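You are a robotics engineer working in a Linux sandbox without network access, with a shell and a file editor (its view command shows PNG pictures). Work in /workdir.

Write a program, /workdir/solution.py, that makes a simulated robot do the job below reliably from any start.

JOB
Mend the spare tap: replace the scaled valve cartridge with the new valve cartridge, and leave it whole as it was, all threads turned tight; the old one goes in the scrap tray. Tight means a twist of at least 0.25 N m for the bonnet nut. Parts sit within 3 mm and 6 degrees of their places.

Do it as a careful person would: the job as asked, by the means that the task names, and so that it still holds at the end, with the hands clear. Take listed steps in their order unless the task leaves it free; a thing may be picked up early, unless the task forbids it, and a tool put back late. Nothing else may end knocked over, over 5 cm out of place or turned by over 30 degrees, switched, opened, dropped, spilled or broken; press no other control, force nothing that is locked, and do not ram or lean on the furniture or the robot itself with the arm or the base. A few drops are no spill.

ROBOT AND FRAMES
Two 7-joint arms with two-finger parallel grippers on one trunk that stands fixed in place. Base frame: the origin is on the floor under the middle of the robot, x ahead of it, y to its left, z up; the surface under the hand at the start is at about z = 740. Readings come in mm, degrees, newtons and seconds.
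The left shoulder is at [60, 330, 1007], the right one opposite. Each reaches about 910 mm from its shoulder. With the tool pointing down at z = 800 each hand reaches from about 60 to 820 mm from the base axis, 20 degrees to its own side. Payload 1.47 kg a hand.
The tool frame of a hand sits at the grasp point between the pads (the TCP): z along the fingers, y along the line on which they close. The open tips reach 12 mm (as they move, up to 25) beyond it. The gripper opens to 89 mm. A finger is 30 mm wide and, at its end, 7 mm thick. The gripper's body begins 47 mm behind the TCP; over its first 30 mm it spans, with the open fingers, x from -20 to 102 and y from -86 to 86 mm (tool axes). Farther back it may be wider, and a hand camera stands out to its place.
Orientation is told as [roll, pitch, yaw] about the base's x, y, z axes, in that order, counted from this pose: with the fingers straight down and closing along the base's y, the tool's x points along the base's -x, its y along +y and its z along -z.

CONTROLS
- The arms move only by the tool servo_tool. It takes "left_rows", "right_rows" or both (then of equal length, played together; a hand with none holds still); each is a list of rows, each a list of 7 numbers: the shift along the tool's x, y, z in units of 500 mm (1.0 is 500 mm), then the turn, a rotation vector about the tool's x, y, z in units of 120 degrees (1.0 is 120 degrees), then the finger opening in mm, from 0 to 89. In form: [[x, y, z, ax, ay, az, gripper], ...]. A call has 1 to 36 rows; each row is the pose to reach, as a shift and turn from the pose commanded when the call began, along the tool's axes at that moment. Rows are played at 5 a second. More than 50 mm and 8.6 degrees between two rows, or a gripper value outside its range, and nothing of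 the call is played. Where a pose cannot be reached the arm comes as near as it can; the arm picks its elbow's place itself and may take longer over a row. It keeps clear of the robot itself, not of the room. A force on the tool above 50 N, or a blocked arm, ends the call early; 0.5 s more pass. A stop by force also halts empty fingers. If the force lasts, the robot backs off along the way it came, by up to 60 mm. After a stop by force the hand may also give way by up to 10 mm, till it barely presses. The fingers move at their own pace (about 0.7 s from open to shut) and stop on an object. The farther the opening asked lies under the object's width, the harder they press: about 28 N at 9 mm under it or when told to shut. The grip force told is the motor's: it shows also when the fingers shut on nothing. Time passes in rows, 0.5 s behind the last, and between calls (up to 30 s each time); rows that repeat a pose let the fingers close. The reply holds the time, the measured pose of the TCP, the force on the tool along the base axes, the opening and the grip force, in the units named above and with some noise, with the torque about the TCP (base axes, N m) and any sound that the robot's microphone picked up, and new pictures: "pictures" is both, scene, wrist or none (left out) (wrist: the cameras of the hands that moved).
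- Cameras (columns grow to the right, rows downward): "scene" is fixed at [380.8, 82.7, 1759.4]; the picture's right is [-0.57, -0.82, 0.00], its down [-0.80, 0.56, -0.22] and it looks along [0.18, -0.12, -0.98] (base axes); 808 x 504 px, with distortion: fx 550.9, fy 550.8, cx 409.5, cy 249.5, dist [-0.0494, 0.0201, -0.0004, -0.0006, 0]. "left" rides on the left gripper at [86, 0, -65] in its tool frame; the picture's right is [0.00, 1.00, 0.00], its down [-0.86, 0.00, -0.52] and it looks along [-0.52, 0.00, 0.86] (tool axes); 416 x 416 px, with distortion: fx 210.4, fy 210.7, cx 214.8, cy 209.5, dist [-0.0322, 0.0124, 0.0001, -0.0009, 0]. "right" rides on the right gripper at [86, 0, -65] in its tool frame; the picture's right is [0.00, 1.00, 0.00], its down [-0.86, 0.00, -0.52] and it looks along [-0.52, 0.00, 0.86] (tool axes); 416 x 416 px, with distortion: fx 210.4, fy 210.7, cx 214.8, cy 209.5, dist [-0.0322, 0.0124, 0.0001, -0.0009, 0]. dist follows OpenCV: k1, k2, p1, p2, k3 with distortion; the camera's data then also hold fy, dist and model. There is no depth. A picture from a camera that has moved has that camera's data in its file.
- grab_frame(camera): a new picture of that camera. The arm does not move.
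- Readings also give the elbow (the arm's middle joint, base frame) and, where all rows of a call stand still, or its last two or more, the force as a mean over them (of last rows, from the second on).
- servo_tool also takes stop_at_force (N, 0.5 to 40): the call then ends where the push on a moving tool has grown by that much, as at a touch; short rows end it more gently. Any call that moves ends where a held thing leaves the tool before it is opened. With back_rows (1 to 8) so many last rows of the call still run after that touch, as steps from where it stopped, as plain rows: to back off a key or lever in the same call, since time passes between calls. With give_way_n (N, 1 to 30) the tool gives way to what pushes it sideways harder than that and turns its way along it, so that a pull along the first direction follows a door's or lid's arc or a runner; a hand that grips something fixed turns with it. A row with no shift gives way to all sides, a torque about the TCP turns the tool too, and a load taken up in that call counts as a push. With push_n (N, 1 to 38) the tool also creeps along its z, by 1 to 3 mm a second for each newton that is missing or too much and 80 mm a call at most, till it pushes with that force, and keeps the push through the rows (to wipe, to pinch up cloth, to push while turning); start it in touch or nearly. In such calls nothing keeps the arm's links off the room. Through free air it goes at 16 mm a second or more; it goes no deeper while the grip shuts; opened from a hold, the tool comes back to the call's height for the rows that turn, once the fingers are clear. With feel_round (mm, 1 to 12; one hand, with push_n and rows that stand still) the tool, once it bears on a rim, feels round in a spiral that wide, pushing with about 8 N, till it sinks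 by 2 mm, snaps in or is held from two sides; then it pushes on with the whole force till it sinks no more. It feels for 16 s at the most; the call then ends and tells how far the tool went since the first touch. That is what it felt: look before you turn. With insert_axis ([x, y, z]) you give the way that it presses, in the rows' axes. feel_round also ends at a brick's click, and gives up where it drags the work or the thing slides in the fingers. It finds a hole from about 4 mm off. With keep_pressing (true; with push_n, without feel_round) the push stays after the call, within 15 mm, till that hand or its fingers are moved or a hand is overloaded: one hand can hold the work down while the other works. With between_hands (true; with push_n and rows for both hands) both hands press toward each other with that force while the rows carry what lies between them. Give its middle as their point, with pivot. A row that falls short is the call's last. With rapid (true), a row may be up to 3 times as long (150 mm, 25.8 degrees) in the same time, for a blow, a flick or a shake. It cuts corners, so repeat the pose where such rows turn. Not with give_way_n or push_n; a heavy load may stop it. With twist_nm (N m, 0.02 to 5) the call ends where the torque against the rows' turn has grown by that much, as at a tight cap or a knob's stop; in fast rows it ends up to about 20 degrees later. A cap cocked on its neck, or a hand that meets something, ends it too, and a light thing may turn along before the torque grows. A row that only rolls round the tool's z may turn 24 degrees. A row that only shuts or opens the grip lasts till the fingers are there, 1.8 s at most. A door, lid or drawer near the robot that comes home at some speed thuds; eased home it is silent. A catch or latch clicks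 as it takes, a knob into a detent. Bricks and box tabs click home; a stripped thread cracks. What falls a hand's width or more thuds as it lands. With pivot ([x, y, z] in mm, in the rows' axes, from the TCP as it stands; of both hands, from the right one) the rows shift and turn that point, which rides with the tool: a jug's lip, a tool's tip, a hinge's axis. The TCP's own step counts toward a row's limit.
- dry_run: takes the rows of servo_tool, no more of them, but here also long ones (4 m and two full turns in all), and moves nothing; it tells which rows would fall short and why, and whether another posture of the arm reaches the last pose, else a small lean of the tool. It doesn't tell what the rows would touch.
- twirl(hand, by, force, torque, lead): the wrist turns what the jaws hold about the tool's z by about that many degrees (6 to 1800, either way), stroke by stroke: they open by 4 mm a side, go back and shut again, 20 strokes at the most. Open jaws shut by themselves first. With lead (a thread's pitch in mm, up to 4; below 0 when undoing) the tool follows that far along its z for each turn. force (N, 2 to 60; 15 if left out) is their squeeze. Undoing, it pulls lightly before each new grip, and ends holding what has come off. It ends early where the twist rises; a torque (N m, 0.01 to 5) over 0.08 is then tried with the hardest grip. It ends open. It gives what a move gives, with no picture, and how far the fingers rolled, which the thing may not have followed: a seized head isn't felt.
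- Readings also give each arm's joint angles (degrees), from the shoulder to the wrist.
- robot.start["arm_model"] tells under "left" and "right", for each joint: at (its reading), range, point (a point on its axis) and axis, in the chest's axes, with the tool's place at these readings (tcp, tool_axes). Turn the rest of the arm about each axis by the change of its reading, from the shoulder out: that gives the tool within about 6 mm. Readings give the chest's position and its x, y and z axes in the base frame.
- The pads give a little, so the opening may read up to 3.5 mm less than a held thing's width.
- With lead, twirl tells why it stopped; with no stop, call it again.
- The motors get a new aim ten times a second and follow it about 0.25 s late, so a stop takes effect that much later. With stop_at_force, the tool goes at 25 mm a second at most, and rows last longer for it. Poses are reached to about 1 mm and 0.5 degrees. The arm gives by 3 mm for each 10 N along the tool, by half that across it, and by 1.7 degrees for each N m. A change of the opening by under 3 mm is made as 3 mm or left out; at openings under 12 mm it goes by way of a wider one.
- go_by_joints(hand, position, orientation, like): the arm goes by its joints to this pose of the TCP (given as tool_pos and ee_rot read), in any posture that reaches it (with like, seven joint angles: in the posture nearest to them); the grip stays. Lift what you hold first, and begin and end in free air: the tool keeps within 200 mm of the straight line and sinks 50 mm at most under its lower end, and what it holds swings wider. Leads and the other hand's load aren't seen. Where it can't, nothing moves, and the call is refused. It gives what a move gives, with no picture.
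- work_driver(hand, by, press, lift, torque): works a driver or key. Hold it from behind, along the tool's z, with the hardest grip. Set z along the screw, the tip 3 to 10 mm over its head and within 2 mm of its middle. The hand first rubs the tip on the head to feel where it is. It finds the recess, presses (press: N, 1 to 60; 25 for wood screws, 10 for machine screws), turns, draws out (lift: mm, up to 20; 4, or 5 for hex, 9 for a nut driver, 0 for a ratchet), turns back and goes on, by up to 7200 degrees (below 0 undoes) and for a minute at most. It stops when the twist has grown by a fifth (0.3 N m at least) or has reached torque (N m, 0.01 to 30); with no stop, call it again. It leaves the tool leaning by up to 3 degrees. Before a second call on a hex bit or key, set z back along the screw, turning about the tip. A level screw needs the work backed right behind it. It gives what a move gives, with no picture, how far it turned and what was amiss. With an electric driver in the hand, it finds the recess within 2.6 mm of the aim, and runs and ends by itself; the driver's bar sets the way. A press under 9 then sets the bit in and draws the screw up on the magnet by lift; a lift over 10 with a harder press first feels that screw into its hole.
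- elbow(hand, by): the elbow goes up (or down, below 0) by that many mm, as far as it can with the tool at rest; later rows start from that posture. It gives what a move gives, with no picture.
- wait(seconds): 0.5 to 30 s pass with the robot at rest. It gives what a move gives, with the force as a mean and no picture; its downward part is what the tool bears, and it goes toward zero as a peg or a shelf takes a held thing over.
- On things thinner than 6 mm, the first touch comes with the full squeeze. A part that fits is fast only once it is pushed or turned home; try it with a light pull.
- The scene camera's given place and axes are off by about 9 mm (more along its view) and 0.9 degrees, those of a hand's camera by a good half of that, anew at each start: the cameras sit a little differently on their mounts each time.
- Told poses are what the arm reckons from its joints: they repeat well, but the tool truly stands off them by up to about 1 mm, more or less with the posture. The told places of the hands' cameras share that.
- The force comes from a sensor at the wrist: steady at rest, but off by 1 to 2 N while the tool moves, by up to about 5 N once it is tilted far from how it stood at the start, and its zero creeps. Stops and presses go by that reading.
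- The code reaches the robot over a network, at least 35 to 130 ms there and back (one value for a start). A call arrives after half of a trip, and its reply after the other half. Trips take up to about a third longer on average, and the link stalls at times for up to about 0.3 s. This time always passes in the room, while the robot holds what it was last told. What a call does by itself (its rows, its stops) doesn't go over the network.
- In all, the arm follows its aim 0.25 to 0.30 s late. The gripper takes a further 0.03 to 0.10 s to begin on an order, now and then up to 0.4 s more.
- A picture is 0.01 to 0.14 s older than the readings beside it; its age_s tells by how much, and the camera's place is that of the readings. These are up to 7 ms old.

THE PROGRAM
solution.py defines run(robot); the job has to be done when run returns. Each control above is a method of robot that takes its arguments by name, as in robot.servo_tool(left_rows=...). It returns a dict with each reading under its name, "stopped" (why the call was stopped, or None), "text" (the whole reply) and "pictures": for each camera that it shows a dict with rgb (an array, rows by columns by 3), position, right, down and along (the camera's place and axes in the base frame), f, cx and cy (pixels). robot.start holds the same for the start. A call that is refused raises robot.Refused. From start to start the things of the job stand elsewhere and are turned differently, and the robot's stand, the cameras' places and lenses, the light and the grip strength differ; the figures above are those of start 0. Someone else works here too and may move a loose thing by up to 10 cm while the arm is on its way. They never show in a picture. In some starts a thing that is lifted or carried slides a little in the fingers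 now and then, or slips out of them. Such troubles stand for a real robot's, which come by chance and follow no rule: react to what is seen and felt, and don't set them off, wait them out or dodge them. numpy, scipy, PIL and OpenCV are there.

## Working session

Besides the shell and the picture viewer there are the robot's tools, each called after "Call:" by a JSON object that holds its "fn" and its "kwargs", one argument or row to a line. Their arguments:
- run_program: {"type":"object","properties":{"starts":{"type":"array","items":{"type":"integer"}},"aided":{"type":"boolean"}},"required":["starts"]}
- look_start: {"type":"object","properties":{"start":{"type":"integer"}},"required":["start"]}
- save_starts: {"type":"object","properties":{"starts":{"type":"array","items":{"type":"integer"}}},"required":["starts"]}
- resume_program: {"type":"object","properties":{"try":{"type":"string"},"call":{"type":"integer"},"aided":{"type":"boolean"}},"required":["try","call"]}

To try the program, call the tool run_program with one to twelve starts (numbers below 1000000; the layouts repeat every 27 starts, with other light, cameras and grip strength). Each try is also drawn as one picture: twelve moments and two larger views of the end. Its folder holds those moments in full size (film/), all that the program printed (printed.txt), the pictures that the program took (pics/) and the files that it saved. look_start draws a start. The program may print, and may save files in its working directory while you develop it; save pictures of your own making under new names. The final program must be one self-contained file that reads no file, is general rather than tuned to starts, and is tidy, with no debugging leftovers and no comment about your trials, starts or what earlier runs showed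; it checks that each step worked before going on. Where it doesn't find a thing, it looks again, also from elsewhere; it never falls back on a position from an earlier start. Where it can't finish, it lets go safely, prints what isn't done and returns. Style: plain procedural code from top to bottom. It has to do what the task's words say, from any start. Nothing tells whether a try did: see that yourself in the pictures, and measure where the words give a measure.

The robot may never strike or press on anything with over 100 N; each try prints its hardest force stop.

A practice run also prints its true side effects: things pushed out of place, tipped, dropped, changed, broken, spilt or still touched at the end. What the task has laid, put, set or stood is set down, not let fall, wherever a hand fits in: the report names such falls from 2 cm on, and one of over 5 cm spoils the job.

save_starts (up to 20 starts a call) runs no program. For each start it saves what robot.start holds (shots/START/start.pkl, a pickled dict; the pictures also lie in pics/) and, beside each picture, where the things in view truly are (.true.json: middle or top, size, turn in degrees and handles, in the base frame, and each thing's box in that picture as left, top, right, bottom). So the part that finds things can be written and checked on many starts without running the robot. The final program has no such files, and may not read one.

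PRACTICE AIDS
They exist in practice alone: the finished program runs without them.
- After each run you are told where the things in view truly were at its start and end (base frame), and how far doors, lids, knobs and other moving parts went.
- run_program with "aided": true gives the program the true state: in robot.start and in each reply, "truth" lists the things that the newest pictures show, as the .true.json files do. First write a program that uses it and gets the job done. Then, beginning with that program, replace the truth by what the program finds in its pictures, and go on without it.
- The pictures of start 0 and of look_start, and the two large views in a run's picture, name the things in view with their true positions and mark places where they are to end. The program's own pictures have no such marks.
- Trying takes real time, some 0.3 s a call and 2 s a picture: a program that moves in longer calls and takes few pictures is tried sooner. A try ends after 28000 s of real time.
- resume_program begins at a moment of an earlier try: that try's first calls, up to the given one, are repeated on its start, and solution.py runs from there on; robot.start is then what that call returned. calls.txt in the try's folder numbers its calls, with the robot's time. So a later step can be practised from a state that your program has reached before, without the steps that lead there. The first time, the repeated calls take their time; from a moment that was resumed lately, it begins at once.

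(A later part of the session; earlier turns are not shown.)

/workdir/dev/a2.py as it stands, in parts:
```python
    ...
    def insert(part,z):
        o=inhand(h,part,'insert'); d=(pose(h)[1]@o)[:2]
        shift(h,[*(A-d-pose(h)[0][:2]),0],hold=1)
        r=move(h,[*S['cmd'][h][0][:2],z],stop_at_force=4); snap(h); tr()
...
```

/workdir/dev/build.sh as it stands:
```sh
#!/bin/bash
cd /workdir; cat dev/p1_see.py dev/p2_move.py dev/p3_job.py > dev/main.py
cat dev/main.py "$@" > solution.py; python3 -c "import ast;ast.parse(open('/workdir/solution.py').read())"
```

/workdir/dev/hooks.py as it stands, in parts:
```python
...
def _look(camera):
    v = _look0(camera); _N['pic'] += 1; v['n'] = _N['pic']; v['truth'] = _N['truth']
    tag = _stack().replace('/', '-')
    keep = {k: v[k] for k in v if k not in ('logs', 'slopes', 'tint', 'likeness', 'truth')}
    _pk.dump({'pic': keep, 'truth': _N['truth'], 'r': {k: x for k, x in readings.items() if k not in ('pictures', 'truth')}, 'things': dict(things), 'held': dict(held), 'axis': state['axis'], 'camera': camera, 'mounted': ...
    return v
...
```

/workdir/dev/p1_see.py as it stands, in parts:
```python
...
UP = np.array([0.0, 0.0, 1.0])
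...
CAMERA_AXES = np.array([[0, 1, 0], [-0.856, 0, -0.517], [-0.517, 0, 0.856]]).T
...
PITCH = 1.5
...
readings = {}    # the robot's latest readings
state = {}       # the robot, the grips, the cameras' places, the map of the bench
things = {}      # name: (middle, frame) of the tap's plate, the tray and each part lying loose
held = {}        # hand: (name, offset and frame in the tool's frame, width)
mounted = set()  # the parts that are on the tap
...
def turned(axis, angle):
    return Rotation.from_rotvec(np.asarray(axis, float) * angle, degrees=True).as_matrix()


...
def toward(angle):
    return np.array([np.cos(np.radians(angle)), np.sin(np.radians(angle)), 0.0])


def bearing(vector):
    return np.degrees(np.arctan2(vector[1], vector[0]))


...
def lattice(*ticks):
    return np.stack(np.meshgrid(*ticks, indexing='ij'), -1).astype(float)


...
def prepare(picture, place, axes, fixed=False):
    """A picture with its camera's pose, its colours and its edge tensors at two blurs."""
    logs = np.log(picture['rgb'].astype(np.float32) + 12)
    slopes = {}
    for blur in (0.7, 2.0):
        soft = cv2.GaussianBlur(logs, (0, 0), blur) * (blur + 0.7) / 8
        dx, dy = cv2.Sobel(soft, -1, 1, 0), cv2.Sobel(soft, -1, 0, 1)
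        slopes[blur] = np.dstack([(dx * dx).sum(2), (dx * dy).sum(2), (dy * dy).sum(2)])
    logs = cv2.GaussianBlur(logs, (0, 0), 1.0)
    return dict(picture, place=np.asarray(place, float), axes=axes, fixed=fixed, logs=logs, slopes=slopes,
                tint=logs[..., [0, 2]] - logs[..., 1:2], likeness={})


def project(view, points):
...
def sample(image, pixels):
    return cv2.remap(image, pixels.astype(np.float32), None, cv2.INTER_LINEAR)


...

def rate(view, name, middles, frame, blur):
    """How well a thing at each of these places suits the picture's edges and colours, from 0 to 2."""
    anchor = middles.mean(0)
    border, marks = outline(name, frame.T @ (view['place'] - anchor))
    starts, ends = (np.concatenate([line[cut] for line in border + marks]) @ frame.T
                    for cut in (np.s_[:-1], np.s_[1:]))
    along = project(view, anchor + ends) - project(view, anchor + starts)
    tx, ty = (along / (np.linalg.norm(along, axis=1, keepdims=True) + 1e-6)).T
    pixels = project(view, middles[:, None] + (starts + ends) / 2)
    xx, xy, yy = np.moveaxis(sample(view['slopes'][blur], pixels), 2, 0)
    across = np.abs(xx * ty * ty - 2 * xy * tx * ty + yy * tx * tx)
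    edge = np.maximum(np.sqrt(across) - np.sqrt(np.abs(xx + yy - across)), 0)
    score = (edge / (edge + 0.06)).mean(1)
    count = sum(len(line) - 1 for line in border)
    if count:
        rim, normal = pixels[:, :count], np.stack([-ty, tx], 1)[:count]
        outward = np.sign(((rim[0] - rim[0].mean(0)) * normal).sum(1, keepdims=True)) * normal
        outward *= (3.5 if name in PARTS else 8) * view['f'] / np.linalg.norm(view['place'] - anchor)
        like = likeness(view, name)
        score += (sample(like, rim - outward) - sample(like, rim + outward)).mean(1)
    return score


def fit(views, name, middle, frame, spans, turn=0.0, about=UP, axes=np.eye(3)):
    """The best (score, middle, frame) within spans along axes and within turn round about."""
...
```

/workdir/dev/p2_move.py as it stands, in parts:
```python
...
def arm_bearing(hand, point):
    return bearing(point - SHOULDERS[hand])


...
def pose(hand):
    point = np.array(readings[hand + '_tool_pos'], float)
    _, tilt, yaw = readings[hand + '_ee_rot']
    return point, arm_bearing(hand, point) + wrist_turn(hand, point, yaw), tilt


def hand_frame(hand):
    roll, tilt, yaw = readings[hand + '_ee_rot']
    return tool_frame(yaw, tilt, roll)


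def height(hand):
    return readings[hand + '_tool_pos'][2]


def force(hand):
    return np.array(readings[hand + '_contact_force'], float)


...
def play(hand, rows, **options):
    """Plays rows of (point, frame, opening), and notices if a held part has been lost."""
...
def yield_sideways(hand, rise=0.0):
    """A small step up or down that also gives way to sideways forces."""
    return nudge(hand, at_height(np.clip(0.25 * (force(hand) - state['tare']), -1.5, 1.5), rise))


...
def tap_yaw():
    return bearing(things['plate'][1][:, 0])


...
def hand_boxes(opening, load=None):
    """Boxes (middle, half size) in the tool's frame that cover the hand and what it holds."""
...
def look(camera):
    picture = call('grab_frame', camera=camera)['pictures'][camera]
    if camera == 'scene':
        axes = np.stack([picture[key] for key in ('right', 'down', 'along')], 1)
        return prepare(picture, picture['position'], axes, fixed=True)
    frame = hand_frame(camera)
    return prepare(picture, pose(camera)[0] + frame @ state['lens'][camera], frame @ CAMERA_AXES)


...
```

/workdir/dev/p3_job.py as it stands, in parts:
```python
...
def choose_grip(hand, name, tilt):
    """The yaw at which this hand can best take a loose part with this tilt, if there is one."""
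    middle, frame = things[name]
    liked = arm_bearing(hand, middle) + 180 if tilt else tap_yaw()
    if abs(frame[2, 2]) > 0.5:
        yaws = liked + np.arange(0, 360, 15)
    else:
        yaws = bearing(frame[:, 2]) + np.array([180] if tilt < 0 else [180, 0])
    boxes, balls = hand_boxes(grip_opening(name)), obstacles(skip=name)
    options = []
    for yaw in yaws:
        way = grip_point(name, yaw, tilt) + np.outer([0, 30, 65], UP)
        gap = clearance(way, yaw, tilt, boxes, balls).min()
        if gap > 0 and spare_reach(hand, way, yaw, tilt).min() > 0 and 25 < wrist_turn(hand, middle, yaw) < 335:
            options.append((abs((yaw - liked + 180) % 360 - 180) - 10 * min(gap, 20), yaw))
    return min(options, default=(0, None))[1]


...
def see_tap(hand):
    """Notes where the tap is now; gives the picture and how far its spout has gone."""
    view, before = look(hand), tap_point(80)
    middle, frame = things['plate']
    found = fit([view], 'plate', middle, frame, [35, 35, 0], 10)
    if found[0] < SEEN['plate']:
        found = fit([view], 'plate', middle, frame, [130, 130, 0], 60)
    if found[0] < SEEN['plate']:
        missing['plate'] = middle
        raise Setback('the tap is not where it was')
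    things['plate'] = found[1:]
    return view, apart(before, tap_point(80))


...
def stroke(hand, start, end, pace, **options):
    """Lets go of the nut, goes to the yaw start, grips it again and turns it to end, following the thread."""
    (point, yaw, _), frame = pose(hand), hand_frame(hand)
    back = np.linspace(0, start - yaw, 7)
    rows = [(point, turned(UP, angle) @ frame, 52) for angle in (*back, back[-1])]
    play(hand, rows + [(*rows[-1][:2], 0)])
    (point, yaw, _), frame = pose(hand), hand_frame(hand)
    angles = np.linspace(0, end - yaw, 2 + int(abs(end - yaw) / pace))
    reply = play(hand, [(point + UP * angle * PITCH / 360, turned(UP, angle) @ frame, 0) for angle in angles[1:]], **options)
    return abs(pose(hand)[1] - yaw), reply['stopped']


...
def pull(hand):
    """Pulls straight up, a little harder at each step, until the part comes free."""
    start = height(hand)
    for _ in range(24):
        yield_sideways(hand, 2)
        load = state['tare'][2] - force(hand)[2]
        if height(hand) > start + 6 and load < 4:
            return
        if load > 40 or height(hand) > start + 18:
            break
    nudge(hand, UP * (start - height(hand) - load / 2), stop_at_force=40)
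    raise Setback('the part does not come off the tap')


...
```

```bash
cd /workdir; python3 - <<'E'
import re
def sub(f, a, b):
    s=open(f).read(); assert s.count(a)==1, (f,a,s.count(a)); open(f,'w').write(s.replace(a,b))
p1,p2,p3='dev/p1_see.py','dev/p2_move.py','dev/p3_job.py'
sub(p1,"""                tint=logs[..., [0, 2]] - logs[..., 1:2], likeness={})""",
"""                tint=logs[..., [0, 2]] - logs[..., 1:2], likeness={}, unhidden=np.ones(logs.shape[:2], np.float32))""")
sub(p1,"""    score = (edge / (edge + 0.06)).mean(1)
""","""    weight = sample(view['unhidden'], pixels) if name in ('plate', 'tray') else np.ones_like(edge)
    score = shown_mean(edge / (edge + 0.06), weight)
""")
sub(p1,"""        score += (sample(like, rim - outward) - sample(like, rim + outward)).mean(1)
""","""        score += shown_mean(sample(like, rim - outward) - sample(like, rim + outward), weight[:, :count])
""")
sub(p1,"""def rate(view""","""def shown_mean(values, weight):
    \"\"\"The mean over the points that show, scaled down if they are few.\"\"\"
    return (values * weight).sum(1) / np.maximum(weight.sum(1), 0.6 * weight.shape[1])


def rate(view""")
sub(p2,"""    frame = hand_frame(camera)
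    return prepare(picture, pose(camera)[0] + frame @ state['lens'][camera], frame @ CAMERA_AXES)
""","""    point, frame = pose(camera)[0], hand_frame(camera)
    view = prepare(picture, point + frame @ state['lens'][camera], frame @ CAMERA_AXES)
    boxes = hand_boxes(readings[camera + '_width'], held.get(camera))
    for middle, half in (*boxes[:3], *boxes[7:]):
        corners = point + (middle + half * lattice(*[(-1, 1)] * 3).reshape(-1, 3)) @ frame.T
        cv2.fillConvexPoly(view['unhidden'], cv2.convexHull(project(view, corners).astype(np.int32)), 0)
    return view
""")
sub(p3,"""    for _ in range(24):
        yield_sideways(hand, 2)
        load = state['tare'][2] - force(hand)[2]
        if height(hand) > start + 6 and load < 4:
            return
        if load > 40 or height(hand) > start + 18:
            break
""","""    for _ in range(30):
        yield_sideways(hand, 2)
        load = state['tare'][2] - force(hand)[2]
        if height(hand) > start + 6 and load < 4:
            return
        if load > 40 or height(hand) > start + 26:
            break
""")
sub(p3,"""    rows = [(point, turned(UP, angle) @ frame, 52) for angle in (*back, back[-1])]""","""    rows = [(point, frame @ turned(UP, -angle), 52) for angle in (*back, back[-1])]""")
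sub(p3,"""    reply = play(hand, [(point + UP * angle * PITCH / 360, turned(UP, angle) @ frame, 0) for angle in angles[1:]], **options)
""","""    rows = [(point + UP * angle * PITCH / 360, frame @ turned(UP, -angle), 0) for angle in angles[1:]]
    reply = play(hand, rows, **options)
""")
sub(p3,"""    liked = arm_bearing(hand, middle) + 180 if tilt else tap_yaw()
""","""    liked = arm_bearing(hand, middle) + 180 if tilt else tap_yaw() + bearing(frame[:, 0]) * (name == 'head')
""")
sub('dev/hooks.py',"('logs', 'slopes', 'tint', 'likeness', 'truth')","('logs', 'slopes', 'tint', 'likeness', 'truth', 'unhidden')")
E
cat > dev/rv.py <<'E'
# replay helper: load a pickled picture as a view with the present code
import sys,pickle,numpy as np,importlib.util
spec=importlib.util.spec_from_file_location('M','/workdir/dev/main.py'); M=importlib.util.module_from_spec(spec); spec.loader.exec_module(M)
np.set_printoptions(suppress=True,precision=1,linewidth=200)
NAMES = {'head': 'tap head', 'nut': 'bonnet nut', 'old': 'scaled valve cartridge', 'new': 'new valve cartridge', 'plate': 'spare tap', 'tray': 'scrap tray'}
def load(f):
    d=pickle.load(open(f,'rb')); p=d['pic']; cam=d['camera']
    M.readings.clear(); M.readings.update(d['r']); M.things.clear(); M.things.update(d['things']); M.held.clear(); M.held.update(d['held'])
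    M.mounted.clear(); M.mounted.update(d['mounted'])
    M.state.update(axis=d['axis'])
    if cam!='scene': M.state['lens']={cam:M.hand_frame(cam).T@(p['place']-M.pose(cam)[0])}
    M.call=lambda control,**a:{'pictures':{cam:{k:v for k,v in p.items() if k not in('place','axes','fixed')}}}
    return M.look(cam),d
E
dev/build.sh dev/hooks.py; cat > dev/t3.py <<'E'
import glob,sys; sys.path.insert(0,'dev')
from rv import *
for f in sorted(glob.glob('runs/017_start*/*see_tap.pkl')):
    if int(f.split('/')[-1][:3])>33: continue
    v,d=load(f); m,F=d['things']['plate']
    s=M.fit([v],'plate',m,F,[35,35,0],10)
    # false: displaced by 60-100
    fs=[M.fit([v],'plate',m+r*M.toward(a),F,[35,35,0],10)[0] for r,a in((70,0),(70,90),(70,180),(70,270))]
    print(f[5:22],list(h[0] for h in d['held'].values()),'%.2f'%s[0],s[1],np.round(fs,2).tolist())
E
python3 dev/t3.py
```

```text
017_start0/004_ri [] 1.25 [471.5 -12.2 752. ] [0.48, 0.59, 0.49, 0.49]
017_start0/005_ri [] 1.49 [470.  -11.9 752. ] [0.59, 0.8, 0.73, 0.75]
017_start0/007_ri [] 1.31 [471.1 -11.2 752. ] [0.61, 0.6, 0.56, 0.54]
017_start0/008_ri [] 1.59 [470.1 -11.4 752. ] [0.59, 0.87, 0.64, 0.78]
017_start0/010_ri [] 1.42 [471.6 -11.7 752. ] [0.62, 0.6, 0.58, 0.63]
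017_start0/011_ri [] 1.60 [470.  -11.4 752. ] [0.63, 0.88, 0.67, 0.77]
017_start0/019_ri ['new'] 1.52 [471.5 -11.2 752. ] [0.71, 0.61, 0.61, 0.81]
017_start0/020_ri ['new'] 1.56 [470.1 -11.8 752. ] [0.68, 0.85, 0.85, 0.97]
017_start0/023_ri ['nut'] 1.42 [471.8 -11.5 752. ] [0.71, 0.59, 0.75, 0.63]
017_start0/024_ri ['nut'] 1.58 [470.2 -11.5 752. ] [0.74, 0.87, 0.65, 0.79]
017_start0/027_ri ['head'] 1.20 [471.8 -12.3 752. ] [0.56, 0.5, 0.55, 0.52]
017_start0/028_ri ['head'] 1.47 [470.9 -11.6 752. ] [0.75, 0.81, 0.55, 0.66]
017_start11/004_l [] 1.29 [677.9  32.1 752. ] [0.56, 0.71, 0.47, 0.51]
017_start11/005_l [] 1.64 [676.4  31.4 752. ] [0.55, 0.92, 0.45, 0.83]
017_start11/007_l [] 1.30 [677.3  32.  752. ] [0.58, 0.73, 0.51, 0.56]
017_start11/008_l [] 1.65 [676.6  32.  752. ] [0.44, 0.92, 0.4, 0.83]
017_start11/010_l [] 1.43 [677.3  31.6 752. ] [0.68, 0.74, 0.55, 0.64]
017_start11/011_l [] 1.65 [676.3  31.6 752. ] [0.56, 0.93, 0.36, 0.85]
017_start11/012_l [] 1.45 [677.6  31.8 752. ] [0.69, 0.74, 0.57, 0.64]
017_start11/013_l [] 1.65 [676.6  31.7 752. ] [0.56, 0.92, 0.38, 0.81]
017_start11/024_l ['new'] 1.44 [678.4  31.8 752. ] [0.75, 0.69, 0.71, 0.74]
017_start11/025_l ['new'] 1.64 [676.2  31.  752. ] [0.51, 0.9, 0.47, 1.04]
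017_start11/028_l ['nut'] 1.36 [678.  32. 752.] [0.71, 0.74, 0.63, 0.56]
017_start11/029_l ['nut'] 1.64 [677.  32. 752.] [0.53, 0.92, 0.43, 0.81]
017_start11/032_l ['head'] 1.17 [675.4  33.8 752. ] [0.66, 0.73, 0.52, 0.39]
017_start2/004_ri [] 1.27 [ 701.3 -275.4  752. ] [0.51, 0.65, 0.49, 0.47]
017_start2/005_ri [] 1.68 [ 700.6 -277.6  752. ] [0.86, 0.87, 0.8, 0.8]
017_start2/007_ri [] 1.38 [ 701.6 -277.8  752. ] [0.69, 0.59, 0.52, 0.68]
017_start2/008_ri [] 1.73 [ 700.8 -277.7  752. ] [0.9, 0.92, 0.78, 0.68]
017_start2/010_ri [] 1.51 [ 701.9 -275.8  752. ] [0.7, 0.6, 0.54, 0.7]
017_start2/011_ri [] 1.73 [ 701.1 -277.1  752. ] [0.85, 0.88, 0.72, 0.74]
017_start2/019_ri ['new'] 1.60 [ 700.9 -277.2  752. ] [0.76, 0.75, 0.77, 0.84]
017_start2/020_ri ['new'] 1.73 [ 700.2 -277.9  752. ] [0.84, 0.9, 1.08, 1.03]
017_start2/027_ri ['nut'] 1.50 [ 701.4 -276.7  752. ] [0.67, 0.69, 0.5, 0.66]
017_start2/028_ri ['nut'] 1.75 [ 700.3 -278.3  752. ] [0.85, 0.88, 0.74, 0.76]
017_start2/031_ri ['head'] 1.26 [ 702.1 -275.5  752. ] [0.66, 0.62, 0.56, 0.66]
017_start2/032_ri ['head'] 1.52 [ 701.  -276.4  752. ] [0.79, 0.81, 0.61, 0.64]
```

```bash
cd /workdir; sed -i "s/found = fit(\[view\], 'plate', middle, frame, \[35, 35, 0\], 10)/found = fit([view], 'plate', middle, frame, [60, 60, 0], 12)/" dev/p3_job.py; dev/build.sh dev/hooks.py; nproc
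```

```text
2
```

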